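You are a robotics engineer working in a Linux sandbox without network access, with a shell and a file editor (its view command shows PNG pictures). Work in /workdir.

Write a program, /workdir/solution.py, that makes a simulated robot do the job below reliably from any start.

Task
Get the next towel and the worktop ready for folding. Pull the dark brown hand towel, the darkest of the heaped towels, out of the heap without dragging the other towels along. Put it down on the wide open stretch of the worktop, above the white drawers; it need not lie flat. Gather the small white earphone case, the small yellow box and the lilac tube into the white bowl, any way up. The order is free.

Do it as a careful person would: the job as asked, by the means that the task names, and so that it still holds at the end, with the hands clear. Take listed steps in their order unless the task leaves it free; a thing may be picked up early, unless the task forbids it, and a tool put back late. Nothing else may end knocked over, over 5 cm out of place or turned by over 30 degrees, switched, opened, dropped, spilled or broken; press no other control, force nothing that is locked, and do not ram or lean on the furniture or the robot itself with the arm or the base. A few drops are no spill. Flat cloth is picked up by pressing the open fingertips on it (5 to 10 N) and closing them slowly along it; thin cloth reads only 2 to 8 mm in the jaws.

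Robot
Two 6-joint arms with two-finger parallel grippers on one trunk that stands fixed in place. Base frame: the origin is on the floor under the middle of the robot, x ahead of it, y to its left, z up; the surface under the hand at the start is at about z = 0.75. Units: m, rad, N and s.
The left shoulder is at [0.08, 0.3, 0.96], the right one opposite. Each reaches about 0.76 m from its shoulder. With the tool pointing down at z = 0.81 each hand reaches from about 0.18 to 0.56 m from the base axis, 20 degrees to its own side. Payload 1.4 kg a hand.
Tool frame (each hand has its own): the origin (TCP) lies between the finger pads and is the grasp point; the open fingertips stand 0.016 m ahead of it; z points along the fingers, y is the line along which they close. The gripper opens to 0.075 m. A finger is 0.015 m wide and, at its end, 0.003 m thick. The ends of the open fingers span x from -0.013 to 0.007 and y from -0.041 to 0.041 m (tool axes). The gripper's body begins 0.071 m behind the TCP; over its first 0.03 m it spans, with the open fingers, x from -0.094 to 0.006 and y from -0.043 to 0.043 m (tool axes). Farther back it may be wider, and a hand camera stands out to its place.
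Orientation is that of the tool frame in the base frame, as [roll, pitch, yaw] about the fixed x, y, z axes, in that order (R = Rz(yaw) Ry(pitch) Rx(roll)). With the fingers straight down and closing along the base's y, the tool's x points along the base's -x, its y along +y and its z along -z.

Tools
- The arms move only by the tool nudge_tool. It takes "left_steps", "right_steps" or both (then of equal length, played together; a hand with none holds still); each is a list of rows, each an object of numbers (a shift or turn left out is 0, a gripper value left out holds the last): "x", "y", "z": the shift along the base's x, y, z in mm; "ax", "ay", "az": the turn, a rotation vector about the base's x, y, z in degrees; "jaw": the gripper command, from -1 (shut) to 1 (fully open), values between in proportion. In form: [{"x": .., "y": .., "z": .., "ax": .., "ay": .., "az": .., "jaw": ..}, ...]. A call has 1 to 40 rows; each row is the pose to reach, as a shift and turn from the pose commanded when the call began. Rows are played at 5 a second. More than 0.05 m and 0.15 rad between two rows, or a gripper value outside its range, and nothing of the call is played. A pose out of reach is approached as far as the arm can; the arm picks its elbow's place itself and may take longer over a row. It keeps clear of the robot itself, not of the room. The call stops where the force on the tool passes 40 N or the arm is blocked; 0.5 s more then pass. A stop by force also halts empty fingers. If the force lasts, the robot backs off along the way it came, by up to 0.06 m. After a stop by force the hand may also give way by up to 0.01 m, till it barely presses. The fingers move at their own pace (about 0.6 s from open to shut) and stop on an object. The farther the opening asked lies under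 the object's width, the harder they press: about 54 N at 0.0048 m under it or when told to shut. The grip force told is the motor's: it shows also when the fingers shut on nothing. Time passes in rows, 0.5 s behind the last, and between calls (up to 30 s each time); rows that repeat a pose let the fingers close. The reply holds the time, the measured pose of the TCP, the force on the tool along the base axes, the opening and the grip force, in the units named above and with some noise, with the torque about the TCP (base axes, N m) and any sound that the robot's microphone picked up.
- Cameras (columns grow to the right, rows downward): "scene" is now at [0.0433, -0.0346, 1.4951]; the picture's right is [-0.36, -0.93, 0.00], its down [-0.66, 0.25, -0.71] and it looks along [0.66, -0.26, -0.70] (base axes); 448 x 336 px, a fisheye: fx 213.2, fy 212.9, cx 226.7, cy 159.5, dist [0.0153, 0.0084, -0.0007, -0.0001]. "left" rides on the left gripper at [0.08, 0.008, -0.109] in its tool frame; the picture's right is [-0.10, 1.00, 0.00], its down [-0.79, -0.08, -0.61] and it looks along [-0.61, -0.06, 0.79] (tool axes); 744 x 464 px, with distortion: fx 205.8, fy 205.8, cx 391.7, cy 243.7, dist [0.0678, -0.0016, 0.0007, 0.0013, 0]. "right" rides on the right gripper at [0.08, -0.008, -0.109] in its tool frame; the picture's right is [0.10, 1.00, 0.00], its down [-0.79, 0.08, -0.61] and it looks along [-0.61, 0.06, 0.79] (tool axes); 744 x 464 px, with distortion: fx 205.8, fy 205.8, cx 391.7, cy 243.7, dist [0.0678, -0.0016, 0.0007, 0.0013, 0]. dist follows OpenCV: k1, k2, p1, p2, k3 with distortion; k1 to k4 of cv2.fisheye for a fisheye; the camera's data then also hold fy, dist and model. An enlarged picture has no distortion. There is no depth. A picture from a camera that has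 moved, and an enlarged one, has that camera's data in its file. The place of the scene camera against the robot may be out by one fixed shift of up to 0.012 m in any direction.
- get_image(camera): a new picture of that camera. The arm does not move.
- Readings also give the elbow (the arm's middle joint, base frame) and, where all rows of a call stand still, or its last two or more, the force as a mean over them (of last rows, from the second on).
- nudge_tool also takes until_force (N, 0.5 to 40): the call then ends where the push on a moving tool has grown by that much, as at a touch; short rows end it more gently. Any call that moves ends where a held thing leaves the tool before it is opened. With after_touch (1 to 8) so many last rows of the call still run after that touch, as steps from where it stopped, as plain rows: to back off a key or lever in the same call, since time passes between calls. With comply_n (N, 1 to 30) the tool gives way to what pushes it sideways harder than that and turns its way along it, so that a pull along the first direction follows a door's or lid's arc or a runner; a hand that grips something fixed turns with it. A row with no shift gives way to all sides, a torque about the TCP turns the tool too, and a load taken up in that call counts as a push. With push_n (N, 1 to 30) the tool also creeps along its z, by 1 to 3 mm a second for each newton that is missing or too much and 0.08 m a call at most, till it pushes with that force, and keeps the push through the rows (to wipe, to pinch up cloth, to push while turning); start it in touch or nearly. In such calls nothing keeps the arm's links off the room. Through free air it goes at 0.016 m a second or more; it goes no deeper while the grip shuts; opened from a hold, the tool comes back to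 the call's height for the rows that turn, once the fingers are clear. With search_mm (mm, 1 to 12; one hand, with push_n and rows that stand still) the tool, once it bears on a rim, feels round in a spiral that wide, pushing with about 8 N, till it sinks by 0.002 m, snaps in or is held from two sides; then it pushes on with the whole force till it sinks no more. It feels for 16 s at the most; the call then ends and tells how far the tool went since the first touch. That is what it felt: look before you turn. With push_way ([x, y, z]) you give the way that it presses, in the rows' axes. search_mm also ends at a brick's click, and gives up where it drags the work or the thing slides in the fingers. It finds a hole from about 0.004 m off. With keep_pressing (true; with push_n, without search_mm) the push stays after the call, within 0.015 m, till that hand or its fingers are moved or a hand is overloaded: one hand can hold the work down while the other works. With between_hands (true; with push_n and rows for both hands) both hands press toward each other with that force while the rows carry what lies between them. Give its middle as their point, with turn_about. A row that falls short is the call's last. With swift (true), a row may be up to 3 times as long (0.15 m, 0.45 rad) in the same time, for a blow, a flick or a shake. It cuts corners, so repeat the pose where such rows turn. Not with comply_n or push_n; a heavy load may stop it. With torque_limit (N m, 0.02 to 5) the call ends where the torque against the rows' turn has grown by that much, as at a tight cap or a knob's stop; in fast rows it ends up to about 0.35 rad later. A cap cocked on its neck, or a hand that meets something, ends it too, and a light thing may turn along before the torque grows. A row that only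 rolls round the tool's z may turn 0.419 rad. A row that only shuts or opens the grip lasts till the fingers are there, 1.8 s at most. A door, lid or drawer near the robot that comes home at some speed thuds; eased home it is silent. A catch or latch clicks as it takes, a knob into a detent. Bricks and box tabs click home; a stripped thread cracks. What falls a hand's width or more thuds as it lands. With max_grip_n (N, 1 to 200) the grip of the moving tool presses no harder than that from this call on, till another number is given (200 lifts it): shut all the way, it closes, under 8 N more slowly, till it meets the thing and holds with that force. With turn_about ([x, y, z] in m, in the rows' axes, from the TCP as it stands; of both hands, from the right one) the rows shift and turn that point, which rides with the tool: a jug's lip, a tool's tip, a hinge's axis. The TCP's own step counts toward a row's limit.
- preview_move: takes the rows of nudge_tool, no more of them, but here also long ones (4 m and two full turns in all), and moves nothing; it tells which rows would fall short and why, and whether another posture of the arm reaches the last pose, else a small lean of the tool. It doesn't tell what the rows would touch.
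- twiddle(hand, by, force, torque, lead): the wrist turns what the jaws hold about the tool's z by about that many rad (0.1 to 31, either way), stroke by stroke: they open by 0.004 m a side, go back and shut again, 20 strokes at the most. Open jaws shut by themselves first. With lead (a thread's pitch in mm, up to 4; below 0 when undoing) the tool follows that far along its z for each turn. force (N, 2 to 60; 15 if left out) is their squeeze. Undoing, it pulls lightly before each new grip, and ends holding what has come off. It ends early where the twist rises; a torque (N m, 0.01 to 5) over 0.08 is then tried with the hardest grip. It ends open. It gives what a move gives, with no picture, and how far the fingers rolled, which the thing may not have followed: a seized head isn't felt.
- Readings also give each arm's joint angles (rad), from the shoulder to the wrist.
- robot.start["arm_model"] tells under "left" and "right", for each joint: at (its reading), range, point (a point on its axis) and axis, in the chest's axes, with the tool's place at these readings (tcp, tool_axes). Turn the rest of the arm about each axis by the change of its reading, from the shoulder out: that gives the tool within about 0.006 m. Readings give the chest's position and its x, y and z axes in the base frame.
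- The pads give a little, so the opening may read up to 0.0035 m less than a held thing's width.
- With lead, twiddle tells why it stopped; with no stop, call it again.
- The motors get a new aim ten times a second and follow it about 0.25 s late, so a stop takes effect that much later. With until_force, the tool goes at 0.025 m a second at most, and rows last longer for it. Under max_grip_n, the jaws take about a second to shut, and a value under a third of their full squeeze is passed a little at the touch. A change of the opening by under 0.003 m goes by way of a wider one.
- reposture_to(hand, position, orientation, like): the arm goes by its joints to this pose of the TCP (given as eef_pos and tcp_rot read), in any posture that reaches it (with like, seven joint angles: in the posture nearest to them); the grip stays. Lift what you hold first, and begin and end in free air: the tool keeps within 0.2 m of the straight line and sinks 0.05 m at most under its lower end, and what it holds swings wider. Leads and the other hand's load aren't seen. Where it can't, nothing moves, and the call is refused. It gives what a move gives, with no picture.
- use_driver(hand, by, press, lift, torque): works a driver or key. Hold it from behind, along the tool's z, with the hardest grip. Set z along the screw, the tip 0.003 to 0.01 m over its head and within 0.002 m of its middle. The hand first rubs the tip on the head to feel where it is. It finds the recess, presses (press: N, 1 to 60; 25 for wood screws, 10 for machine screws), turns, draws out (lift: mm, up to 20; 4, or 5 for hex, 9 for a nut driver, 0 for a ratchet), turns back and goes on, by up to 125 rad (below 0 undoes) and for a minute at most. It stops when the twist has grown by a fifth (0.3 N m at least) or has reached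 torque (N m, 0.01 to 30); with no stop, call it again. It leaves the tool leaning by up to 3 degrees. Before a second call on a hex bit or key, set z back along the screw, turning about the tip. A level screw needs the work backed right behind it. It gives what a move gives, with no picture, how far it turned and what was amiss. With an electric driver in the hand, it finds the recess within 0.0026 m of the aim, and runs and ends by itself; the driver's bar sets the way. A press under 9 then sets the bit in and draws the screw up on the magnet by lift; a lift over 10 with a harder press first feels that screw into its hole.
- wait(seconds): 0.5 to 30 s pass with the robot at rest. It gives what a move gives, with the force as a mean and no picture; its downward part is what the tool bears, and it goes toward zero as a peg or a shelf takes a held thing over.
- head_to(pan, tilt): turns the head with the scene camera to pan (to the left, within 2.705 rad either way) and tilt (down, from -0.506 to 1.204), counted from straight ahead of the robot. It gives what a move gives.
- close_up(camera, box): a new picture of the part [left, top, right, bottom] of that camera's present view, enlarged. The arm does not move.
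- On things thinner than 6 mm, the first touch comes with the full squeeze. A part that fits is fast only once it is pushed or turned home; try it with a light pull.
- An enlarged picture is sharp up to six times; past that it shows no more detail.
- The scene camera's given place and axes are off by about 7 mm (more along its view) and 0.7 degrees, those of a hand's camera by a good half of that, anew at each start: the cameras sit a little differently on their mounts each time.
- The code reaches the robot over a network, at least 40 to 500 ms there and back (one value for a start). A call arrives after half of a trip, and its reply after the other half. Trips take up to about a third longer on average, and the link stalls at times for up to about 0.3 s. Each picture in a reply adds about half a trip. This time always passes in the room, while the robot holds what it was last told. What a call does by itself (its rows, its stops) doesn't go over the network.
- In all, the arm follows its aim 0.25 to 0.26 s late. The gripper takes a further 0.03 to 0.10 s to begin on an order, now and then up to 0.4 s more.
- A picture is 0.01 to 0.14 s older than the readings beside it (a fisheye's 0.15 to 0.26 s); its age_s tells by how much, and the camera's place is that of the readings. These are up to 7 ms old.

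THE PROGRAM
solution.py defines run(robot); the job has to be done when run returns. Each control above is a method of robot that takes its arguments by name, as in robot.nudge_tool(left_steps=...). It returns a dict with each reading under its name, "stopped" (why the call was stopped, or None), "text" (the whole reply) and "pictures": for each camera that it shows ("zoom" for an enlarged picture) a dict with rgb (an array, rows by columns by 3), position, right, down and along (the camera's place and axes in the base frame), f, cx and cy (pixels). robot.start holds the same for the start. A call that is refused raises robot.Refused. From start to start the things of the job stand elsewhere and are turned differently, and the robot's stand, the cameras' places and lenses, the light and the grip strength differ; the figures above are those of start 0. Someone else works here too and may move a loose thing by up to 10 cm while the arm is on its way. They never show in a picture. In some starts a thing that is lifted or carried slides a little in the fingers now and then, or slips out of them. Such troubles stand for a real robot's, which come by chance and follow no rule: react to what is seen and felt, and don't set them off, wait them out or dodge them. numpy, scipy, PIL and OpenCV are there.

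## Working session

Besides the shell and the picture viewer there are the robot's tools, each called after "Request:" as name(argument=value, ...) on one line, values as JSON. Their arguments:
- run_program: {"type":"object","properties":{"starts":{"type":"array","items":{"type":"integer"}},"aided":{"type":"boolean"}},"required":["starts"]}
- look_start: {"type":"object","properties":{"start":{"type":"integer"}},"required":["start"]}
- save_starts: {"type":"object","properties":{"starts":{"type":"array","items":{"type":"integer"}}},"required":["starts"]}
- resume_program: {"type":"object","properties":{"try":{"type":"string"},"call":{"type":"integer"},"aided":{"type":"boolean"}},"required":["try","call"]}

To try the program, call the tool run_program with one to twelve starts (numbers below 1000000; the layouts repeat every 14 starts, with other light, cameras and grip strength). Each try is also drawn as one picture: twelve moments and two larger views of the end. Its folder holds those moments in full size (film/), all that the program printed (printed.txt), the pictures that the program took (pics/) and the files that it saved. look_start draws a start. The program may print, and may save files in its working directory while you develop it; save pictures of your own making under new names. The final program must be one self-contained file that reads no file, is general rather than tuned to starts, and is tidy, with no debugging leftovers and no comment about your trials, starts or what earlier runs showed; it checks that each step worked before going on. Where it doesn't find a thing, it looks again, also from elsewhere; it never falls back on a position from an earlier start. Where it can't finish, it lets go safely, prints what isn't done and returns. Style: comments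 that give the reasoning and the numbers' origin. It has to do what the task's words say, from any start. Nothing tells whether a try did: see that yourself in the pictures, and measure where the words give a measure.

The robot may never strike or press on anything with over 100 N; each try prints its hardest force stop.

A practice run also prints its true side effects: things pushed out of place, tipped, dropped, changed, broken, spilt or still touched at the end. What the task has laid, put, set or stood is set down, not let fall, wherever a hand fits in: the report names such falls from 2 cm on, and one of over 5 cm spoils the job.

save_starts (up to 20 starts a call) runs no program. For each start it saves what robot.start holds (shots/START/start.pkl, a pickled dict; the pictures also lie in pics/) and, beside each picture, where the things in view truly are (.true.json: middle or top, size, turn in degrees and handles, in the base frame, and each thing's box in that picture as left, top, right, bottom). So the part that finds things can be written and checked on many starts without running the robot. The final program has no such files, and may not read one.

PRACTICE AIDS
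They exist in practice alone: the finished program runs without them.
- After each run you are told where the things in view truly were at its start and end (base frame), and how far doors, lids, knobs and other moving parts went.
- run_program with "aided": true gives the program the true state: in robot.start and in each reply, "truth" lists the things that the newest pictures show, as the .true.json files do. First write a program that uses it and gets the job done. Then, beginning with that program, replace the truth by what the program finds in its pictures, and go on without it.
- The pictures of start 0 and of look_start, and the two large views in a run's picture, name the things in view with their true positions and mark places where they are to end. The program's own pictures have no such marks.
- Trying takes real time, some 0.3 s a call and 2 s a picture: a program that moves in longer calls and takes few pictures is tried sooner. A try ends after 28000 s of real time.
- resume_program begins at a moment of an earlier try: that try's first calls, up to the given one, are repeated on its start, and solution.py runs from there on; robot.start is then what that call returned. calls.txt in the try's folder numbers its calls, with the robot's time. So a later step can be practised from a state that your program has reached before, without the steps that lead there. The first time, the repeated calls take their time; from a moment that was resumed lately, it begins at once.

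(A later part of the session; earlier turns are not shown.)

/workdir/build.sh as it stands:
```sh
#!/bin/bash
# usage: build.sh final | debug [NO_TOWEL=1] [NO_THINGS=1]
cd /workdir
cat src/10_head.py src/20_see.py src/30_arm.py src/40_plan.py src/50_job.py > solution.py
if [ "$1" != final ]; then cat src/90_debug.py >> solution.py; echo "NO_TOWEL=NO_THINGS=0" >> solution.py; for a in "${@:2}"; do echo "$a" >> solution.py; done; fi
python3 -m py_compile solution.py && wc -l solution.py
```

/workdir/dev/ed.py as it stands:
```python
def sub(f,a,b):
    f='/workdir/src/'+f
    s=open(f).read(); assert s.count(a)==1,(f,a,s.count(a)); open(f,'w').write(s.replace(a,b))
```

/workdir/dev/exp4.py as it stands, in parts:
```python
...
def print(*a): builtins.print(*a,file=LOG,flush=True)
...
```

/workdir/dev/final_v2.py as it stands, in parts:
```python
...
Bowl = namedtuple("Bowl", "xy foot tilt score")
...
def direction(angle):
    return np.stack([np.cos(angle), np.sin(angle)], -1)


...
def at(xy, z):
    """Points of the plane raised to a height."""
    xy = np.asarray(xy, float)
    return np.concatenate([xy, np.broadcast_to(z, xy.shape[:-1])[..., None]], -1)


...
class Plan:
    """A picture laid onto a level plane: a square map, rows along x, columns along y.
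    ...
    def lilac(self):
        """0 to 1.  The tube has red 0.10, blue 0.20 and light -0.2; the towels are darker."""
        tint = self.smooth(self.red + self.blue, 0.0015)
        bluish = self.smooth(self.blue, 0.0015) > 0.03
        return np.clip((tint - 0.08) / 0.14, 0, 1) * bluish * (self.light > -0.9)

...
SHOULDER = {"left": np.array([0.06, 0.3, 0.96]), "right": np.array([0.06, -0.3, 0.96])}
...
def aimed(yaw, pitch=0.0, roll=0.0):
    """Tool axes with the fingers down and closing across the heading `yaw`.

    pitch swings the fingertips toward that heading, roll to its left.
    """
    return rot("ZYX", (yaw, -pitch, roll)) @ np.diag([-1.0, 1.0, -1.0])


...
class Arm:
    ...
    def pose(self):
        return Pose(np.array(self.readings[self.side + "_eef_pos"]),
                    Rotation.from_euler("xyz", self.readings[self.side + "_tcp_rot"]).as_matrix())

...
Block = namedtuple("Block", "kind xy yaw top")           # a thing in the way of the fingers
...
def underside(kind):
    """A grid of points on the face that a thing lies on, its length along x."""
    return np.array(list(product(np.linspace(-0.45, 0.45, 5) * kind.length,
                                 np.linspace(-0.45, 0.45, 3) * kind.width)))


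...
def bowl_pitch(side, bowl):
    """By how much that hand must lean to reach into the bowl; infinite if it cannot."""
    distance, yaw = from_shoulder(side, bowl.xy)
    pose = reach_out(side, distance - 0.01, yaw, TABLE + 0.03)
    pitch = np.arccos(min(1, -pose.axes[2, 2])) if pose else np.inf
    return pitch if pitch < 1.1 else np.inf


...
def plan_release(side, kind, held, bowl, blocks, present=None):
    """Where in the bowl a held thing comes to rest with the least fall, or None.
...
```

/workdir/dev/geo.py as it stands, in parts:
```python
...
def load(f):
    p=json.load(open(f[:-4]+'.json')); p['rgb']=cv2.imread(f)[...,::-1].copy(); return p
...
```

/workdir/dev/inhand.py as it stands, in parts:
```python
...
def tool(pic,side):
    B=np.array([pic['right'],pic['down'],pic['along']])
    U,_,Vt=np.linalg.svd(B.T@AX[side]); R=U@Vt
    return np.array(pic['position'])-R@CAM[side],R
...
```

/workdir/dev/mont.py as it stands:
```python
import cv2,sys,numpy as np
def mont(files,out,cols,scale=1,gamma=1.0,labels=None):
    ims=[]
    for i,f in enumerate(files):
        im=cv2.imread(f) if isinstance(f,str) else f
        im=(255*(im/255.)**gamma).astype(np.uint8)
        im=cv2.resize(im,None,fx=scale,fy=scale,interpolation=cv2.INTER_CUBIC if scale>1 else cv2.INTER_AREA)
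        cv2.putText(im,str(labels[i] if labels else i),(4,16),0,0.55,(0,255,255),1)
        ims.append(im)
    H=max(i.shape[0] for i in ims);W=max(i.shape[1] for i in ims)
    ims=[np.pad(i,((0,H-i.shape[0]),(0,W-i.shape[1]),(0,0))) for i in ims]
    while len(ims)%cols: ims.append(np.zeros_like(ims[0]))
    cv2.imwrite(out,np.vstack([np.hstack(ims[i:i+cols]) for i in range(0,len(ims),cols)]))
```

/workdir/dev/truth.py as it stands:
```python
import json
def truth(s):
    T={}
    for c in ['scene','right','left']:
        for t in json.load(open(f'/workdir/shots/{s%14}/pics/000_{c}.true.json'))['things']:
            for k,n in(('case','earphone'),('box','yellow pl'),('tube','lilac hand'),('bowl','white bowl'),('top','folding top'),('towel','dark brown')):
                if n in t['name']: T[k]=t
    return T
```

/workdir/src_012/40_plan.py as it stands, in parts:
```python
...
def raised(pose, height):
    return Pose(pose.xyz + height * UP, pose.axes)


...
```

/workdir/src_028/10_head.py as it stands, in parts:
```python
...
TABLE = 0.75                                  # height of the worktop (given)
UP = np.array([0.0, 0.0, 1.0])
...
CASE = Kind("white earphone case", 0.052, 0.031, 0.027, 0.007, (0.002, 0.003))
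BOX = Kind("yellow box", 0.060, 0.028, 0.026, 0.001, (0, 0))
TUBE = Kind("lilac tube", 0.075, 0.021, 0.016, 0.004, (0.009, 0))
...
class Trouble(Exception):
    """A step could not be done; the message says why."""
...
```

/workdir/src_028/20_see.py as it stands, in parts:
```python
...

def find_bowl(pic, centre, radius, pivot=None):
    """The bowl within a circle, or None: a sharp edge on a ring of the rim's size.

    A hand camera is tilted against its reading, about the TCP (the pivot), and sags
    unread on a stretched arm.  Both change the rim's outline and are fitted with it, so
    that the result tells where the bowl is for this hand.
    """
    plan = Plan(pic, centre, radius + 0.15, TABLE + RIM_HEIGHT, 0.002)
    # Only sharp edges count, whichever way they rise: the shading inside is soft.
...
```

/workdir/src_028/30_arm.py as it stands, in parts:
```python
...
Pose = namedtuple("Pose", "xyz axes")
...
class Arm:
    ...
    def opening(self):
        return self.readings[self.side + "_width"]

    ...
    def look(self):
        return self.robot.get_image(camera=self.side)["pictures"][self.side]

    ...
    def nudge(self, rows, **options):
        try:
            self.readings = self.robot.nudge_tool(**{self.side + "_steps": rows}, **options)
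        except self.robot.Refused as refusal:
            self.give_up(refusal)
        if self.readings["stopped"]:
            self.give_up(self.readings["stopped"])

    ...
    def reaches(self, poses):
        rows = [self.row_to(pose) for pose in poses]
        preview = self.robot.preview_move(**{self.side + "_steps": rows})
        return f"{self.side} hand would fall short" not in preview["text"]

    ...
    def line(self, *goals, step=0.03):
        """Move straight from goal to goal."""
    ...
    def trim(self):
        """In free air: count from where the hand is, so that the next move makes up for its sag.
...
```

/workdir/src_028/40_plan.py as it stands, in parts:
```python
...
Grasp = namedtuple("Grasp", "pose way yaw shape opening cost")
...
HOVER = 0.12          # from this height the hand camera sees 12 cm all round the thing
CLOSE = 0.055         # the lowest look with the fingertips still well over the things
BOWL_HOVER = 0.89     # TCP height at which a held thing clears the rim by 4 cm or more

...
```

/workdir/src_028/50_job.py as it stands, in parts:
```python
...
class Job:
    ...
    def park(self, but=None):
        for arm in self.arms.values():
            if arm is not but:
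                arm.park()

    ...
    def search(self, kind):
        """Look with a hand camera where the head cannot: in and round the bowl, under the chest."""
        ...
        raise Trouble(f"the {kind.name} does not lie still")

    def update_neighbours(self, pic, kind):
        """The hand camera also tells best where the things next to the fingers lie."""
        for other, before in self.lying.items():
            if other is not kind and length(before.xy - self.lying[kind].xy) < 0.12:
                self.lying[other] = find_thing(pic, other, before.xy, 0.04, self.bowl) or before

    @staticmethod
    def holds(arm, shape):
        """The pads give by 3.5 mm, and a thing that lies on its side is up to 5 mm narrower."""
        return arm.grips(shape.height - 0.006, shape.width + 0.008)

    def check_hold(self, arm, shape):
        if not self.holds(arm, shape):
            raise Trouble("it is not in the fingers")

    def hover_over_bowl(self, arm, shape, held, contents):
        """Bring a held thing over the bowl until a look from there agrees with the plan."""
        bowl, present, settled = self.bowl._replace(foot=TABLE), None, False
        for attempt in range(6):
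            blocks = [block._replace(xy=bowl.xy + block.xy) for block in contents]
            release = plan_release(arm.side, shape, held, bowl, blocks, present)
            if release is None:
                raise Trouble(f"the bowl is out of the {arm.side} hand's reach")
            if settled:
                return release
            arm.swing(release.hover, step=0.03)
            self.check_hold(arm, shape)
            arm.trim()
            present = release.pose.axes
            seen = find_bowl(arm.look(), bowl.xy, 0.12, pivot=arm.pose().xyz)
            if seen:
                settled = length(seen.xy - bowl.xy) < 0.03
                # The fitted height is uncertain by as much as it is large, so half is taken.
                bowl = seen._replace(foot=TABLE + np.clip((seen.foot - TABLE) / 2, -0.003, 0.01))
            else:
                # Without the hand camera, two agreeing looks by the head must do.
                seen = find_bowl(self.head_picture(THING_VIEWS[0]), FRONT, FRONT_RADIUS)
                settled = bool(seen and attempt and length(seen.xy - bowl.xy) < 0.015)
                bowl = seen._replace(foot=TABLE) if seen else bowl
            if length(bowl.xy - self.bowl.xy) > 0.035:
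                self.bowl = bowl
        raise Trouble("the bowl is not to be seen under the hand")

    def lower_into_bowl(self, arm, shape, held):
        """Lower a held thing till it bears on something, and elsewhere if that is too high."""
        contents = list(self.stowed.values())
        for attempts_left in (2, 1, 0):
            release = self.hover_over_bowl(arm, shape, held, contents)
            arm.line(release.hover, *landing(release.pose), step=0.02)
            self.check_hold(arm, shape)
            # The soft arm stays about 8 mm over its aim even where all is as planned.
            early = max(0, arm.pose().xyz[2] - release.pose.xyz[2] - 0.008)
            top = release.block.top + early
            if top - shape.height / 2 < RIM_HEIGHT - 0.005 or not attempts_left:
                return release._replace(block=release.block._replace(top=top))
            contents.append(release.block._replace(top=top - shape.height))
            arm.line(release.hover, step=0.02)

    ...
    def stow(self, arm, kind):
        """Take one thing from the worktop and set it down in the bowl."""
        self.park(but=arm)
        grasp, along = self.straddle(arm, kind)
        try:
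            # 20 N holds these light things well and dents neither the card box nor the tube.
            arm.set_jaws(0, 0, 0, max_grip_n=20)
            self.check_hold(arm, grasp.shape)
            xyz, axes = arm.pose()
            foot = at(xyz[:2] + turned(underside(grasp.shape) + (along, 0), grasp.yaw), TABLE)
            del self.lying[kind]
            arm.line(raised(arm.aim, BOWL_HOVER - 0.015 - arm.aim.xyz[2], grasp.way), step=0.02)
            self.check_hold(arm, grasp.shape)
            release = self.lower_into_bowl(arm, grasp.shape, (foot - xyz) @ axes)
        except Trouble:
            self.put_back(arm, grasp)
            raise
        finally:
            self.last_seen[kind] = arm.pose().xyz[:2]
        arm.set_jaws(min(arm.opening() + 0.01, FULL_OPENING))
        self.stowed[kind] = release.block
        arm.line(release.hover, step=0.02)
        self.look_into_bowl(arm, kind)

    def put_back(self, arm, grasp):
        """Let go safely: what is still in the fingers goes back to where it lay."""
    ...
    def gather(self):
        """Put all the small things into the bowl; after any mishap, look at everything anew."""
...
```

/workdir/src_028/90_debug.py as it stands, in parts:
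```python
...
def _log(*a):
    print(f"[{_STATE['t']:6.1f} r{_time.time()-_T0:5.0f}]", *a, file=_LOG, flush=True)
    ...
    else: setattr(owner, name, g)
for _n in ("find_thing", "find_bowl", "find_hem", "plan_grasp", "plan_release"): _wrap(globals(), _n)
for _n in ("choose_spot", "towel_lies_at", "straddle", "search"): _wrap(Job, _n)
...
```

View /tmp/m2.png

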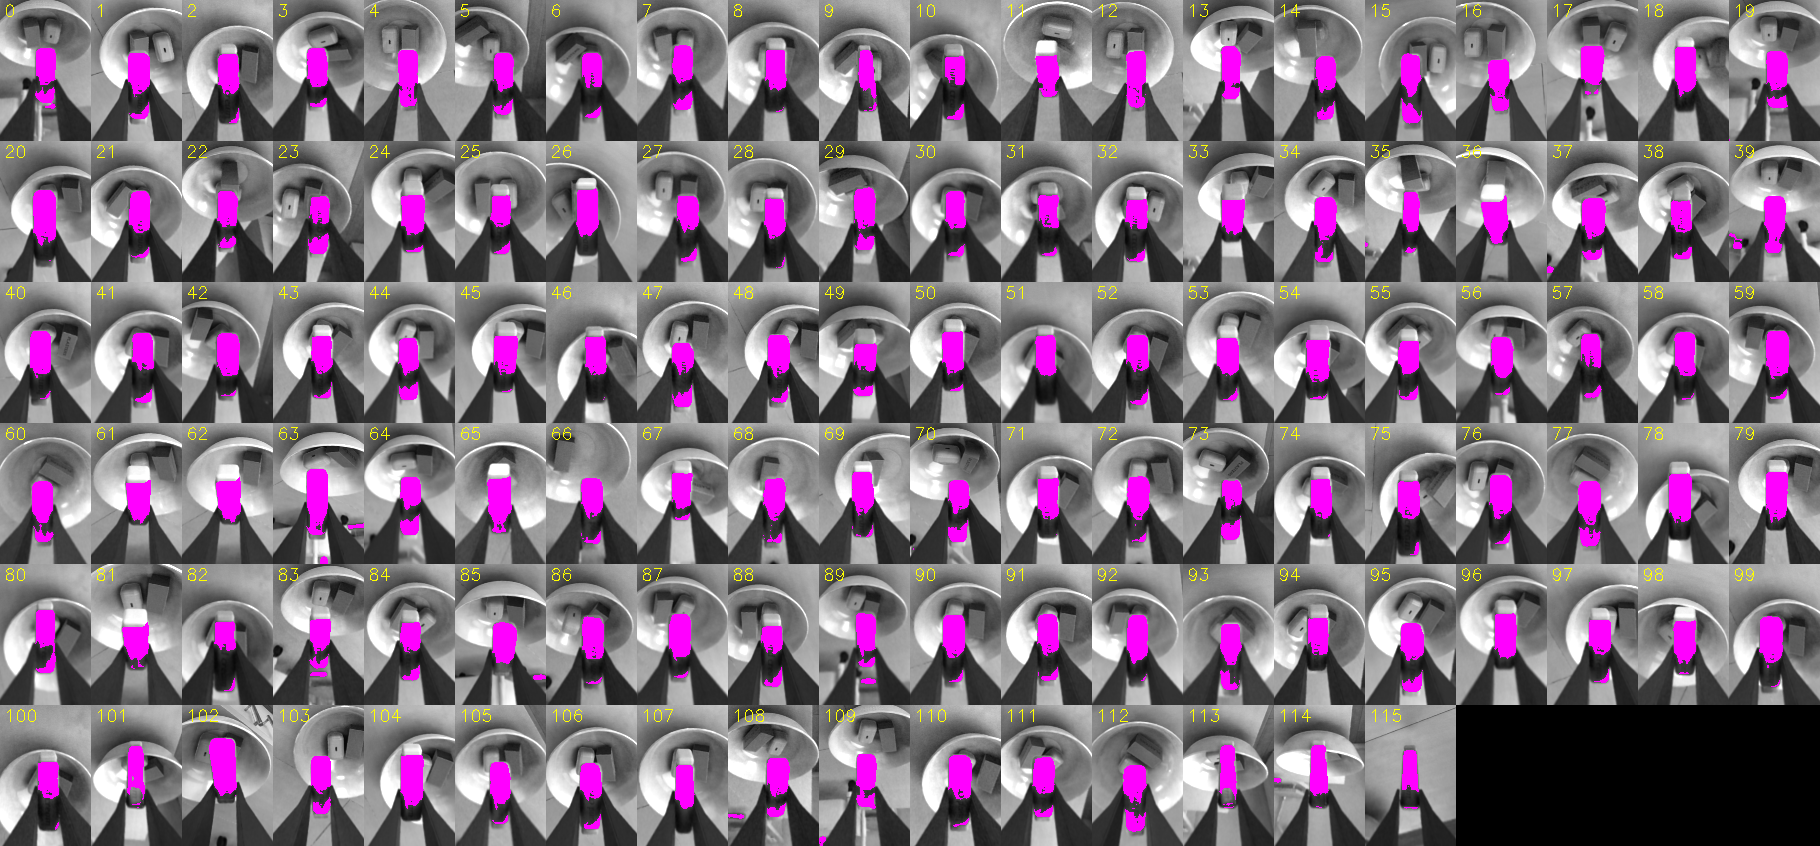

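```bash
cd /workdir && cat > /tmp/b4.py <<'EOF'
import re,glob,numpy as np
# for every carry in aided logs: how far the thing's middle lies from the TCP, and its tilt
for f in sorted(glob.glob('runs/0[012]*_start*/log.txt')):
    L=open(f).read().split('\n'); tcp=None; w=0; g=0; bowl=[]
    out=[]
    for l in L:
        m=re.search(r'#(\d+) (\w+) (\d+) rows at \[([^\]]*)\] w (\S+) g (\S+)',l)
        if m: tcp=np.array(m[4].split(),float); w=float(m[5]); g=float(m[6]); n=m[1]
        m=re.search(r'TRUTH (.*) \[(.*)\] yaw (\S+) tilt (\S+)',l)
        if m and tcp is not None:
            p=np.array(eval('['+m[2]+']'))
            if 'bowl' in m[1]: bowl.append(p)
            elif 'towel' not in m[1] and g>5 and w>0.01 and tcp[2]>0.85 and np.hypot(*(p-tcp)[:2])<0.05 and p[2]>0.8:
                if tcp[2]-p[2]>0.024: out.append(f"#{n} {m[1].split()[-1]} under {tcp[2]-p[2]:.3f} tilt {m[4]}")
    mv=np.linalg.norm(bowl[-1]-bowl[0]) if bowl else 0
    if out or mv>0.012: print(f[5:-8],out,'bowl moved %.3f'%mv)
EOF
python3 /tmp/b4.py; for r in 3005 3007; do awk '{printf "%s:%s ", $1,$4}' runs/029_start$r/calls.txt | sed 's/nudge_tool/N/g; s/preview_move/p/g; s/get_image/I/g' | cut -c1-620; echo; done
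```

```text
007_start2 ['#14 case under 0.028 tilt 1', '#15 case under 0.033 tilt 5'] bowl moved 0.000
007_start5 ['#48 tube under 0.034 tilt 11'] bowl moved 0.000
011_start33 ['#81 case under 0.039 tilt 15', '#84 case under 0.024 tilt 19', '#107 box under 0.033 tilt 14', '#110 box under 0.024 tilt 18', '#133 tube under 0.024 tilt 11'] bowl moved 0.000
011_start35 ['#82 tube under 0.037 tilt 53', '#84 tube under 0.041 tilt 65'] bowl moved 0.000
011_start36 ['#21 case under 0.025 tilt 7', '#23 case under 0.032 tilt 17'] bowl moved 0.000
011_start40 ['#88 tube under 0.025 tilt 1', '#90 tube under 0.030 tilt 21', '#93 tube under 0.033 tilt 20'] bowl moved 0.000
011_start41 ['#21 case under 0.031 tilt 16', '#23 case under 0.029 tilt 19'] bowl moved 0.000
011_start74 ['#69 tube under 0.029 tilt 2', '#72 tube under 0.028 tilt 3'] bowl moved 0.000
012_start33 ['#32 case under 0.024 tilt 41', '#34 case under 0.048 tilt 57', '#34 case under 0.035 tilt 59', '#37 case under 0.038 tilt 62', '#37 case under 0.041 tilt 62', '#91 tube under 0.027 tilt 19'] bowl moved 0.000
012_start54 ['#82 tube under 0.029 tilt 21'] bowl moved 0.000
013_start40 ['#29 case under 0.026 tilt 36', '#90 tube under 0.027 tilt 2'] bowl moved 0.000
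014_start64 ['#21 case under 0.034 tilt 38', '#23 case under 0.036 tilt 51'] bowl moved 0.000
024_start110 ['#87 case under 0.026 tilt 1', '#149 tube under 0.027 tilt 9', '#154 tube under 0.029 tilt 17', '#156 tube under 0.026 tilt 9'] bowl moved 0.000
025_start117 ['#293 tube under 0.024 tilt 14'] bowl moved 0.000
026_start123 ['#77 case under 0.027 tilt 60'] bowl moved 0.000
027_start114 ['#34 case under 0.025 tilt 16'] bowl moved 0.000
027_start204 ['#72 tube under 0.024 tilt 8', '#74 tube under 0.026 tilt 11'] bowl moved 0.000
027_start208 ['#114 tube under 0.024 tilt 18'] bowl moved 0.000
027_start211 ['#19 case under 0.031 tilt 49', '#21 case under 0.032 tilt 68'] bowl moved 0.000
1:p 2:N 3:p 4:N 5:head_to 6:close_up 7:N 8:p 9:N 10:I 11:p 12:N 13:I 14:p 15:N 16:I 17:N 18:p 19:N 20:p 21:N 22:I 23:p 24:N 25:N 26:p 27:N 28:I 29:p 30:N 31:p 32:N 33:N 34:p 35:N 36:I 37:p 38:N 39:I 40:p 41:N 42:I 43:N 44:p 45:p 46:N 47:p 48:N 49:head_to 50:close_up 51:N 52:p 53:N 54:p 55:N 56:I 57:p 58:N 59:I 60:p 61:N 62:I 63:N 64:p 65:N 66:p 67:N 68:I 69:p 70:N 71:N 72:p 73:N 74:I 75:N 76:p 77:N 78:I 79:p 80:N 81:I 82:p 83:N 84:I 85:N 86:p 87:N 88:p 89:N 90:I 91:p 92:N 93:N 94:p 95:N 96:I 97:p 98:N 99:p 100:N 101:head_to 102:close_up 103:head_to 104:close_up 105:head_to 106:I 107:N 108:p 109:N 110:I 111:p 112:

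1:p 2:N 3:p 4:N 5:head_to 6:close_up 7:N 8:p 9:N 10:I 11:p 12:N 13:I 14:p 15:N 16:I 17:N 18:p 19:N 20:p 21:N 22:I 23:p 24:N 25:N 26:p 27:N 28:I 29:p 30:N 31:p 32:N 33:N 34:p 35:N 36:I 37:p 38:N 39:I 40:p 41:N 42:I 43:p 44:N 45:I 46:N 47:p 48:N 49:p 50:N 51:I 52:p 53:N 54:N 55:p 56:N 57:I 58:p 59:N 60:N 61:p 62:N 63:I 64:p 65:N 66:I 67:p 68:N 69:I 70:N 71:p 72:N 73:N 74:p 75:N 76:head_to 77:close_up 78:N 79:p 80:N 81:I 82:p 83:N 84:I 85:p 86:N 87:I 88:N 89:p 90:N 91:p 92:N 93:I 94:p 95:N 96:N 97:p 98:N 99:I 100:p 101:N 102:p 103:N 104:head_to 105:close_up 106:head_to 107:close_up 108:head_to 109:I 110:N 111:p 112:
```

```bash
cd /workdir && cat > /tmp/b5.py <<'EOF'
import sys; sys.path.insert(0,'dev'); sys.path.insert(0,'.')
import numpy as np, importlib.util
spec=importlib.util.spec_from_file_location('S','dev/final_v2.py'); S=importlib.util.module_from_spec(spec); spec.loader.exec_module(S)
from multiprocessing import Pool
def one(a):
    d,H=a; S.BOWL_HOVER=H; out=[]
    for kind,nb in ((S.CASE,0),(S.BOX,1),(S.TUBE,2)):
        xy=S.SHOULDER['right'][:2]+d*S.direction(0.75)
        bowl=S.Bowl(xy,S.TABLE,None,1); lean=S.bowl_pitch('right',bowl)
        gp=round(min(0.6*lean,0.35)/0.1745)*0.1745
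        ax=S.aimed(0,gp); held=(S.at(S.underside(kind),-0.016))@ax
        blocks=[S.Block(S.CASE,xy+(0.008,-0.018),0.3,0.035),S.Block(S.BOX,xy+(-0.006,0.018),0.3,0.035)][:nb]
        r=S.plan_release('right',kind,held,bowl,blocks)
        out.append('None' if r is None else 'p%2.0f top %.3f r %.3f'%(np.degrees(np.arccos(-r.pose.axes[2,2])),r.block.top,np.hypot(*r.block.xy)))
    return '%.2f H %.3f lean %.2f  '%(d,H,lean)+' | '.join(out)
with Pool(6) as p: print('\n'.join(p.map(one,[(d,H) for d in (0.3,0.45,0.55,0.58,0.61,0.64,0.67,0.70) for H in (0.89,0.91)])))
EOF
python3 /tmp/b5.py
cat > /tmp/b6.py <<'EOF'
exec(open('/tmp/b3.py').read().split('R=pickle')[0])
def sunk(pic,pose,opening,gaxes):
    xyz,axes=pose
    local=dict(pic,position=(pic['position']-xyz)@axes,**{a:pic[a]@axes for a in ('right','down','along')})
    plan=S.Plan(local,np.array([0.02,0]),0.06,0.008,0.001)
    widths=(plan.lilac()*(np.abs(plan.xy[...,1])<0.025)).sum(1)*plan.cell
    rows=np.flatnonzero(widths>opening/2)[-15:]
    w=np.median(widths[rows]); x=plan.xy[rows[-1],0,0]
    p=plan.eye+(np.array([x,0,plan.z])-plan.eye)*opening/w
    return -(gaxes@p)[2],-(axes@p)[2],w
R=pickle.load(open('/tmp/rows.pkl','rb'))
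fs=[(b,a) for b,_,a in R['tube']]+[(f,'runs/029_start2014/pics/115_right.png') for f in ['runs/029_start2014/pics/125_right.png','runs/029_start2014/pics/128_right.png','runs/030_start2014/pics/120_right.png']]
res=[]
for i,(f,a) in enumerate(fs):
    pic=load(f); side=f[:-4].split('_')[-1]
    for k in ('position','right','down','along'): pic[k]=np.array(pic[k])
    res.append((*sunk(pic,tool(pic,side),0.016 if i in (35,107) else 0.0205,tool(load(a),side)[1]),i))
res=np.array(res); np.set_printoptions(precision=4,suppress=True)
print(res[np.argsort(-res[:,0])][:14]); print(res[:,0].mean(), np.median(res[:,0]))
EOF
python3 /tmp/b6.py; grep -A3 "straddle.*tube" runs/013_start45/log.txt | cut -c1-150 | tail -4
```

```text
0.30 H 0.890 lean 0.00  p 0 top 0.035 r 0.015 | p 0 top 0.037 r 0.025 | p 0 top 0.051 r 0.005
0.30 H 0.910 lean 0.00  p 0 top 0.035 r 0.015 | p 0 top 0.037 r 0.025 | p 0 top 0.051 r 0.005
0.45 H 0.890 lean 0.00  pnan top 0.035 r 0.015 | pnan top 0.037 r 0.025 | p 0 top 0.051 r 0.005
0.45 H 0.910 lean 0.00  pnan top 0.035 r 0.015 | p 4 top 0.037 r 0.025 | p 0 top 0.051 r 0.005
0.55 H 0.890 lean 0.25  p16 top 0.036 r 0.020 | p20 top 0.038 r 0.025 | p12 top 0.048 r 0.030
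0.55 H 0.910 lean 0.25  p20 top 0.037 r 0.022 | p24 top 0.039 r 0.027 | p16 top 0.050 r 0.022
0.58 H 0.890 lean 0.40  p24 top 0.038 r 0.020 | p28 top 0.039 r 0.027 | p20 top 0.048 r 0.025
0.58 H 0.910 lean 0.40  p28 top 0.038 r 0.022 | p28 top 0.040 r 0.025 | p20 top 0.048 r 0.025
0.61 H 0.890 lean 0.50  p32 top 0.037 r 0.020 | p36 top 0.039 r 0.025 | p28 top 0.048 r 0.025
0.61 H 0.910 lean 0.50  p36 top 0.037 r 0.022 | p36 top 0.039 r 0.025 | p28 top 0.048 r 0.025
0.64 H 0.890 lean 0.65  p40 top 0.039 r 0.020 | p40 top 0.040 r 0.025 | p36 top 0.048 r 0.025
0.64 H 0.910 lean 0.65  p44 top 0.039 r 0.022 | p40 top 0.040 r 0.027 | p36 top 0.048 r 0.025
0.67 H 0.890 lean 0.75  p48 top 0.041 r 0.022 | p48 top 0.042 r 0.027 | p40 top 0.048 r 0.025
0.67 H 0.910 lean 0.75  p48 top 0.041 r 0.022 | p48 top 0.042 r 0.027 | p40 top 0.048 r 0.025
0.70 H 0.890 lean 0.90  p56 top 0.043 r 0.018 | p56 top 0.045 r 0.022 | p48 top 0.047 r 0.025
0.70 H 0.910 lean 0.90  p56 top 0.043 r 0.018 | p56 top 0.045 r 0.022 | p48 top 0.047 r 0.025
[[  0.0774   0.075    0.013    9.    ]
 [  0.0758   0.0757   0.0133 115.    ]
 [  0.0643   0.0622   0.0146 114.    ]
 [  0.0631   0.064    0.0147 113.    ]
 [  0.059    0.0614   0.0151 101.    ]
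 [  0.0298   0.0318   0.0179  23.    ]
 [  0.0295   0.0401   0.019   13.    ]
 [  0.0291   0.0348   0.0189  67.    ]
 [  0.0286   0.0325   0.0191   3.    ]
 [  0.027    0.036    0.0194 109.    ]
 [  0.0267   0.0343   0.0187   7.    ]
 [  0.0266   0.0348   0.0151  35.    ]
 [  0.0264   0.0308   0.0184  73.    ]
 [  0.0264   0.0309   0.0185  57.    ]]
0.018284067030075093 0.017094558678608755
[ 129.2 r  201] straddle  right tube -> ((P([ 0.482 -0.2    0.767] lean 20 hd 81), 1.414, tube, 0.055, 0.516), -0.006)
[ 133.8 r  205] #91 right 3 rows at [ 0.478 -0.2    0.768] w 0.0157 g 15.8 F [0.4, 0.8, 3.5]  
[ 133.8 r  205]       TRUTH lilac hand cream tube [0.481, -0.202, 0.761] yaw 175.0 tilt 88
[ 136.1 r  209] #93 right 6 rows at [ 0.476 -0.2    0.86 ] w 0.0157 g 16.6 F [0.5, 1.0, -3.2]  /tmp/b5.py:14: RuntimeWarning: invalid value encountered in arccos
  out.append('None' if r is None else 'p%2.0f top %.3f r %.3f'%(np.degrees(np.arccos(-r.pose.axes[2,2])),r.block.top,np.hypot(*r.block.xy)))
/tmp/b5.py:14: RuntimeWarning: invalid value encountered in arccos
  out.append('None' if r is None else 'p%2.0f top %.3f r %.3f'%(np.degrees(np.arccos(-r.pose.axes[2,2])),r.block.top,np.hypot(*r.block.xy)))
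```

```bash
cd /workdir && cat dev/ed.py && cp -r src src_029 && cat > /tmp/e1.py <<'EOF'
import sys; sys.path.insert(0,'dev')
from ed import sub
sub('20_see.py','''def find_bowl(pic, centre, radius, pivot=None):''','''def free_end(pic, hand, opening):
    """Where the held tube's end on the camera's side is, in tool axes.

    The tube is as wide as the jaws' opening, so its width in the picture tells its distance.
    """
    axes = {axis: pic[axis] @ hand.axes for axis in ("right", "down", "along")}
    in_tool_axes = dict(pic, position=(pic["position"] - hand.xyz) @ hand.axes, **axes)
    plan = Plan(in_tool_axes, np.array([0.02, 0.0]), 0.06, 0.008, 0.001)    # at the fingertips
    widths = (plan.lilac() * (np.abs(plan.xy[..., 1]) < 0.025)).sum(1) * plan.cell
    rows = np.flatnonzero(widths > opening / 2)[-15:]
    if not rows.size:
        return np.zeros(3)
    end = np.array([plan.xy[rows[-1], 0, 0], 0, plan.z])
    return plan.eye + (end - plan.eye) * opening / np.median(widths[rows])


def find_bowl(pic, centre, radius, pivot=None):''')
sub('40_plan.py','''BOWL_HOVER = 0.89     # TCP height at which a held thing clears the rim by 4 cm or more''',
'''BOWL_HOVER = 0.91     # TCP height at which even a thing that hangs by its end clears the rim''')
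sub('50_job.py','''    def hover_over_bowl(self, arm, shape, held, contents):
        """Bring a held thing over the bowl until a look from there agrees with the plan."""
        bowl, present, settled = self.bowl._replace(foot=TABLE), None, False
        for attempt in range(6):
            blocks = [block._replace(xy=bowl.xy + block.xy) for block in contents]
            release = plan_release(arm.side, shape, held, bowl, blocks, present)
''','''    @staticmethod
    def check_level(arm, grasp, pic):
        """The long tube may swing down in the fingers, and would then shove the bowl along.

        Its end lies up to 30 mm under the TCP as gripped, and 60 to 80 mm when it hangs.
        """
        if grasp.shape is TUBE:
            if (grasp.pose.axes @ free_end(pic, arm.pose(), arm.opening()))[2] < -0.045:
                raise Trouble("it hangs by its end")

    def hover_over_bowl(self, arm, grasp, held, contents):
        """Bring a held thing over the bowl until a look from there agrees with the plan."""
        bowl, present, settled = self.bowl._replace(foot=TABLE), None, False
        for attempt in range(6):
            blocks = [block._replace(xy=bowl.xy + block.xy) for block in contents]
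            release = plan_release(arm.side, grasp.shape, held, bowl, blocks, present)
''')
sub('50_job.py','''            self.check_hold(arm, shape)
            arm.trim()
            present = release.pose.axes
            seen = find_bowl(arm.look(), bowl.xy, 0.12, pivot=arm.pose().xyz)
''','''            self.check_hold(arm, grasp.shape)
            arm.trim()
            present, pic = release.pose.axes, arm.look()
            self.check_level(arm, grasp, pic)
            seen = find_bowl(pic, bowl.xy, 0.12, pivot=arm.pose().xyz)
''')
sub('50_job.py','''    def lower_into_bowl(self, arm, shape, held):
        """Lower a held thing till it bears on something, and elsewhere if that is too high."""
        contents = list(self.stowed.values())
        for attempts_left in (2, 1, 0):
            release = self.hover_over_bowl(arm, shape, held, contents)
''','''    def lower_into_bowl(self, arm, grasp, held):
        """Lower a held thing till it bears on something, and elsewhere if that is too high."""
        shape, contents = grasp.shape, list(self.stowed.values())
        for attempts_left in (2, 1, 0):
            release = self.hover_over_bowl(arm, grasp, held, contents)
''')
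sub('50_job.py','''            arm.line(raised(arm.aim, BOWL_HOVER - 0.015 - arm.aim.xyz[2], grasp.way), step=0.02)
            self.check_hold(arm, grasp.shape)
            release = self.lower_into_bowl(arm, grasp.shape, (foot - xyz) @ axes)
''','''            # 1 cm short of HOVER, where the arm may be at the end of its reach.
            arm.line(raised(grasp.pose, HOVER - 0.01, grasp.way), step=0.02)
            self.check_hold(arm, grasp.shape)
            if kind is TUBE:
                self.check_level(arm, grasp, arm.look())
            release = self.lower_into_bowl(arm, grasp, (foot - xyz) @ axes)
''')
sub('90_debug.py','''for _n in ("find_thing", "find_bowl",''','''for _n in ("free_end", "find_thing", "find_bowl",''')
EOF
python3 /tmp/e1.py && cat >> src/90_debug.py <<'EOF'

_check_level = Job.check_level
def _level(arm, grasp, pic):
    if grasp.shape is TUBE:
        _log("DROOP %.3f" % -(grasp.pose.axes @ free_end(pic, arm.pose(), arm.opening()))[2], "opening", arm.opening())
    _check_level(arm, grasp, pic)
Job.check_level = staticmethod(_level)

HANG = 0
_run3 = _run
def _run(robot):
    """Test: resumed with the tube hanging in the right hand at the top of the lift."""
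    if not HANG: return _run3(robot)
    job = Job(robot); arm = job.arms["right"]
    job.arms["left"].parked = True
    pose = Pose(np.array([0.501, -0.097, 0.770]), arm.pose().axes)
    grasp = Grasp(pose, UP, 0, TUBE, 0.055, 0)
    job.stowed = {CASE: Block(CASE, np.array([0.0, -0.017]), 0.17, 0.035), BOX: Block(BOX, np.array([-0.011, 0.021]), 0.16, 0.037)}
    try: job.check_level(arm, grasp, arm.look())
    except Trouble as t:
        print("caught:", t); job.put_back(arm, grasp)
    job.gather(); job.park(); print(list(job.stowed))
EOF
./build.sh debug HANG=1 && python3 dev/fake.py 0 1 2>&1 | tail -3
```

```text
def sub(f,a,b):
    f='/workdir/src/'+f
    s=open(f).read(); assert s.count(a)==1,(f,a,s.count(a)); open(f,'w').write(s.replace(a,b))
1415 solution.py
    axes = {axis: pic[axis] @ hand.axes for axis in ("right", "down", "along")}
                  ~~~^^^^^^
TypeError: 'int' object is not subscriptable
```

Request:
resume_program(try="029_start2014", call=98, aided=true)

```text
start 2014: the program ran to its end; ended at 201 s after 49 calls; force stops 0; side effects: none; picture: runs/032_start2014/film.png
truly, at the start (base frame, m): dark brown hand towel middle [0.309, -0.735, 0.763], its own corners [[0.274, -0.887, 0.753], [0.143, -0.615, 0.754], [0.143, -0.685, 0.754], [0.241, -0.89, 0.759]], 27% lying open; folding top top [0.573, -0.276, 0.75], turned -135.0 degrees; white earphone case middle [0.391, -0.107, 0.763], turned 41.0 degrees; white bowl middle [0.52, 0.151, 0.781], turned -58.0 degrees; yellow plaster box middle [0.336, -0.057, 0.763], turned 147.0 degrees; lilac hand cream tube middle [0.508, -0.115, 0.758], turned 22.0 degrees; top white drawer unit drawer middle [0.353, -0.24, 0.639], slid to 0.0 (shut 0.0, open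 0.475)
truly, at the end (base frame, m): dark brown hand towel middle [0.309, -0.735, 0.763], its own corners [[0.274, -0.887, 0.753], [0.143, -0.615, 0.754], [0.143, -0.685, 0.754], [0.241, -0.89, 0.759]], 27% lying open; folding top top [0.573, -0.276, 0.75], turned -135.0 degrees; white earphone case middle [0.521, 0.132, 0.77], turned 10.0 degrees; white bowl middle [0.519, 0.149, 0.781], turned -58.0 degrees; yellow plaster box middle [0.508, 0.171, 0.775], turned -81.0 degrees; lilac hand cream tube middle [0.489, 0.14, 0.792], turned -43.0 degrees; slate grey hand towel middle [0.172, -0.699, 0.816], its own corners [[0.312, -0.777, 0.837], [0.051, -0.541, 0.735], [-0.019, -0.669, 0.819], [0.194, -0.922, 0.753]], 26% lying open; dark mauve bath towel middle [0.141, -0.769, 0.792], its own corners [[0.357, -0.809, 0.778], [-0.071, -0.757, 0.753], [-0.057, -0.663, 0.808], [0.364, -0.705, 0.849]], 11% lying open; black brush case middle [-0.178, -0.614, 0.788], turned -135.0 degrees; mauve grey bath towel middle [0.117, -0.852, 0.827], its own corners [[0.372, -0.84, 0.808], [-0.093, -0.706, 0.81], [-0.115, -0.788, 0.808], [0.361, -0.806, 0.881]], 13% lying open; clear box lid middle [-0.237, -0.666, 0.833], turned to -0.0 degrees (shut 0.0, open 100.0); grey make-up box middle [-0.223, -0.659, 0.786], turned -135.0 degrees; clear storage box middle [-0.235, -0.667, 0.79], turned -135.0 degrees; face towel carton middle [-0.276, -0.716, 0.789], turned -135.0 degrees; black lipstick middle [0.028, -0.97, 0.825], turned -35.0 degrees
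truly, parts that move: top white drawer unit drawer slides from 0 (shut) to 475 (open) mm: 0 at the start, 0 to 0 on the way, 0 at the end; second white drawer unit drawer slides from 0 (shut) to 475 (open) mm: -0 at the start, -0 to -0 on the way, -0 at the end; trolley castor turns from 0 (shut) to 360 (open) degrees: 0 at the start, 0 to 0 on the way, 0 at the end; trolley wheel turns from 0 (shut) to 360 (open) degrees: 0 at the start, 0 to 0 on the way, 0 at the end; clear box lid turns from 0 (shut) to 100 (open) degrees: -0 at the start, -0 to -0 on the way, -0 at the end; third white drawer unit drawer slides from 0 (shut) to 475 (open) mm: 0 at the start, 0 to 0 on the way, 0 at the end; right white cupboard door turns from 0 (shut) to 108 (open) degrees: 0 at the start, 0 to 0 on the way, 0 at the end
caught: it hangs by its end
[Kind(name='white earphone case', length=0.052, width=0.031, height=0.027, corner=0.007, margin=(0.002, 0.003)), Kind(name='yellow box', length=0.06, width=0.028, height=0.026, corner=0.001, margin=(0, 0)), Kind(name='lilac tube', length=0.075, width=0.021, height=0.016, corner=0.004, margin=(0.009, 0))]
```

```bash
cd /workdir && grep -E "DROOP|rows at|TRUTH (lilac|white b)" runs/032_start2014/log.txt | cut -c1-150; grep -n "find_bowl\|find_thing" dev/fake.py | head
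```

```text
[   0.0 r    6]       TRUTH white bowl [0.519, 0.149, 0.781] yaw -58.0 tilt 0
[   0.0 r    6]       TRUTH lilac hand cream tube [0.494, -0.102, 0.816] yaw 28.0 tilt 69
[   0.0 r    6] DROOP 0.074 opening 0.0206
[ 138.4 r    8] #4 right 2 rows at [ 0.483 -0.106  0.895] w 0.0206 g 19.3 F [6.2, 1.5, 0.6]  
[ 138.4 r    8]       TRUTH lilac hand cream tube [0.481, -0.107, 0.851] yaw 28.0 tilt 68
[ 139.4 r   10] #6 right 1 rows at [ 0.503 -0.097  0.903] w 0.0206 g 19.0 F [-10.3, -4.1, -2.6]  
[ 139.4 r   10]       TRUTH lilac hand cream tube [0.502, -0.098, 0.86] yaw 28.0 tilt 68
[ 142.6 r   16] #8 right 12 rows at [ 0.506 -0.085  0.802] w 0.0206 g 19.1 F [-3.7, -0.5, 4.5]  
[ 142.6 r   16]       TRUTH lilac hand cream tube [0.514, -0.101, 0.773] yaw 23.0 tilt 26
[ 143.7 r   18] #9 right 1 rows at [ 0.504 -0.09   0.793] w 0.0403 g 0.1 F [-3.3, 0.2, 2.0]  
[ 143.7 r   18]       TRUTH lilac hand cream tube [0.515, -0.103, 0.758] yaw 24.0 tilt 0
[ 145.7 r   20] #12 right 5 rows at [ 0.481 -0.102  0.891] w 0.0403 g 0.1 F [-7.3, -2.0, -2.8]  
[ 150.7 r   25] #14 right 20 rows at [ 0.26  -0.59   0.995] w 0.0403 g 0.1 F [4.8, -7.5, 3.4]  
[ 153.6 r   29] #16 right 10 rows at [ 0.039 -0.6    1.029] w 0.0403 g 0.1 F [-0.3, -7.6, 3.1]  
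[ 160.0 r   39] #19 right 1 rows at [ 0.039 -0.6    1.029] w 0.0554 g 0.1 F [0.3, -3.0, 1.8]  
[ 164.8 r   45] #21 right 20 rows at [ 0.478 -0.427  0.961] w 0.0554 g 0.0 F [-10.3, 3.7, -5.0]  
[ 167.8 r   48] #23 right 10 rows at [ 0.523 -0.095  0.902] w 0.0554 g 0.0 F [-11.9, -3.9, -3.5]  
[ 170.2 r   52] #26 right 6 rows at [ 0.506 -0.092  0.821] w 0.0554 g 0.1 F [8.8, 1.8, 0.3]  
[ 173.2 r   56] #29 right 9 rows at [ 0.511 -0.084  0.773] w 0.0554 g 0.0 F [-0.5, -0.3, 0.7]  
[ 176.9 r   61] #31 right 3 rows at [ 0.511 -0.084  0.77 ] w 0.0205 g 18.0 F [-5.0, -3.1, 0.4]  
[ 176.9 r   61]       TRUTH lilac hand cream tube [0.52, -0.102, 0.758] yaw 24.0 tilt 2
[ 178.9 r   66] #33 right 6 rows at [ 0.515 -0.084  0.88 ] w 0.0205 g 17.7 F [-3.6, -1.1, -0.3]  
[ 178.9 r   66]       TRUTH lilac hand cream tube [0.523, -0.1, 0.868] yaw 24.0 tilt 1
[ 178.9 r   68] DROOP 0.014 opening 0.0205
[ 182.4 r   74] #36 right 11 rows at [0.472 0.108 0.897] w 0.0205 g 18.0 F [-4.1, -3.0, -2.2]  
[ 182.4 r   74]       TRUTH lilac hand cream tube [0.467, 0.09, 0.877] yaw -42.0 tilt 8
[ 182.4 r   75] DROOP 0.010 opening 0.0205
[ 187.0 r   85] #39 right 13 rows at [0.491 0.158 0.824] w 0.0205 g 17.8 F [-2.6, -2.2, 1.0]  
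[ 187.0 r   85]       TRUTH lilac hand cream tube [0.487, 0.14, 0.802] yaw -42.0 tilt 15
[ 188.1 r   87] #40 right 1 rows at [0.491 0.159 0.825] w 0.0306 g 0.1 F [1.4, 0.8, 0.8]  
[ 188.1 r   87]       TRUTH lilac hand cream tube [0.489, 0.14, 0.792] yaw -43.0 tilt 9
[ 190.2 r   91] #42 right 6 rows at [0.473 0.14  0.913] w 0.0306 g 0.1 F [7.1, 6.9, 0.6]  
[ 196.6 r  104] #45 right 20 rows at [ 0.409 -0.564  0.994] w 0.0306 g 0.1 F [6.1, -4.0, 2.4]  
[ 199.4 r  109] #47 right 10 rows at [ 0.039 -0.6    1.03 ] w 0.0306 g 0.1 F [-0.1, -2.8, 1.5]  
46:    S.find_thing=lambda pic,kind,c,r,bowl=None,inside=False: S.Seen(*f.things[kind],1.) if kind in f.things else None
48:    S.find_bowl=lambda *a,**k: S.Bowl(f.bowl,.75,np.zeros(2),1.)
```

```bash
cd /workdir && sed -i '48a\    S.free_end=lambda *a: np.array([0.03,0,0.01])' dev/fake.py && ./build.sh final && python3 dev/fake.py 0 6 2>&1 | tail -8; awk 'length>100' solution.py | wc -l; python3 -m pyflakes solution.py 2>&1 | head; diff dev/final_v2.py solution.py
```

```text
1297 solution.py
Done.
0 107 53 case r z0.767 l20 r0 o17 > l40 [ -0. -20.] t-15 z0.780 |  box r z0.767 l20 r0 o17 > l44 [ 0. 25.] t-15 z0.787 | tube r z0.767 l20 r0 o17 > l36 [-20. -20.] t-15 z0.803
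Done.
6 102 52 case r z0.767 l10 r0 o17 > l24 [ -0. -20.] t-30 z0.778 |  box r z0.767 l10 r0 o17 > l28 [-0. 25.] t-15 z0.783 | tube r z0.767 l10 r0 o17 > l16 [-30. -10.] t0 z0.802
0
python3.13: No module named pyflakes
315a316,331
> def free_end(pic, hand, opening):
>     """Where the held tube's end on the camera's side is, in tool axes.
> 
>     The tube is as wide as the jaws' opening, so its width in the picture tells its distance.
>     """
>     axes = {axis: pic[axis] @ hand.axes for axis in ("right", "down", "along")}
>     in_tool_axes = dict(pic, position=(pic["position"] - hand.xyz) @ hand.axes, **axes)
>     plan = Plan(in_tool_axes, np.array([0.02, 0.0]), 0.06, 0.008, 0.001)    # at the fingertips
>     widths = (plan.lilac() * (np.abs(plan.xy[..., 1]) < 0.025)).sum(1) * plan.cell
>     rows = np.flatnonzero(widths > opening / 2)[-15:]
>     if not rows.size:
>         return np.zeros(3)
>     end = np.array([plan.xy[rows[-1], 0, 0], 0, plan.z])
>     return plan.eye + (end - plan.eye) * opening / np.median(widths[rows])
> 
> 
673c689
< BOWL_HOVER = 0.89     # TCP height at which a held thing clears the rim by 4 cm or more
---
> BOWL_HOVER = 0.91     # TCP height at which even a thing that hangs by its end clears the rim
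1002c1018,1028
<     def hover_over_bowl(self, arm, shape, held, contents):
---
>     @staticmethod
>     def check_level(arm, grasp, pic):
>         """The long tube may swing down in the fingers, and would then shove the bowl along.
> 
>         Its end lies up to 30 mm under the TCP as gripped, and 60 to 80 mm when it hangs.
>         """
>         if grasp.shape is TUBE:
>             if (grasp.pose.axes @ free_end(pic, arm.pose(), arm.opening()))[2] < -0.045:
>                 raise Trouble("it hangs by its end")
> 
>     def hover_over_bowl(self, arm, grasp, held, contents):
1007c1033
<             release = plan_release(arm.side, shape, held, bowl, blocks, present)
---
>             release = plan_release(arm.side, grasp.shape, held, bowl, blocks, present)
1013c1039
<             self.check_hold(arm, shape)
---
>             self.check_hold(arm, grasp.shape)
1015,1016c1041,1043
<             present = release.pose.axes
<             seen = find_bowl(arm.look(), bowl.xy, 0.12, pivot=arm.pose().xyz)
---
>             present, pic = release.pose.axes, arm.look()
>             self.check_level(arm, grasp, pic)
>             seen = find_bowl(pic, bowl.xy, 0.12, pivot=arm.pose().xyz)
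1030c1057
<     def lower_into_bowl(self, arm, shape, held):
---
>     def lower_into_bowl(self, arm, grasp, held):
1032c1059
<         contents = list(self.stowed.values())
---
>         shape, contents = grasp.shape, list(self.stowed.values())
1034c1061
<             release = self.hover_over_bowl(arm, shape, held, contents)
---
>             release = self.hover_over_bowl(arm, grasp, held, contents)
1072c1099,1100
<             arm.line(raised(arm.aim, BOWL_HOVER - 0.015 - arm.aim.xyz[2], grasp.way), step=0.02)
---
>             # 1 cm short of HOVER, where the arm may be at the end of its reach.
>             arm.line(raised(grasp.pose, HOVER - 0.01, grasp.way), step=0.02)
1074c1102,1104
<             release = self.lower_into_bowl(arm, grasp.shape, (foot - xyz) @ axes)
---
>             if kind is TUBE:
>                 self.check_level(arm, grasp, arm.look())
>             release = self.lower_into_bowl(arm, grasp, (foot - xyz) @ axes)
```

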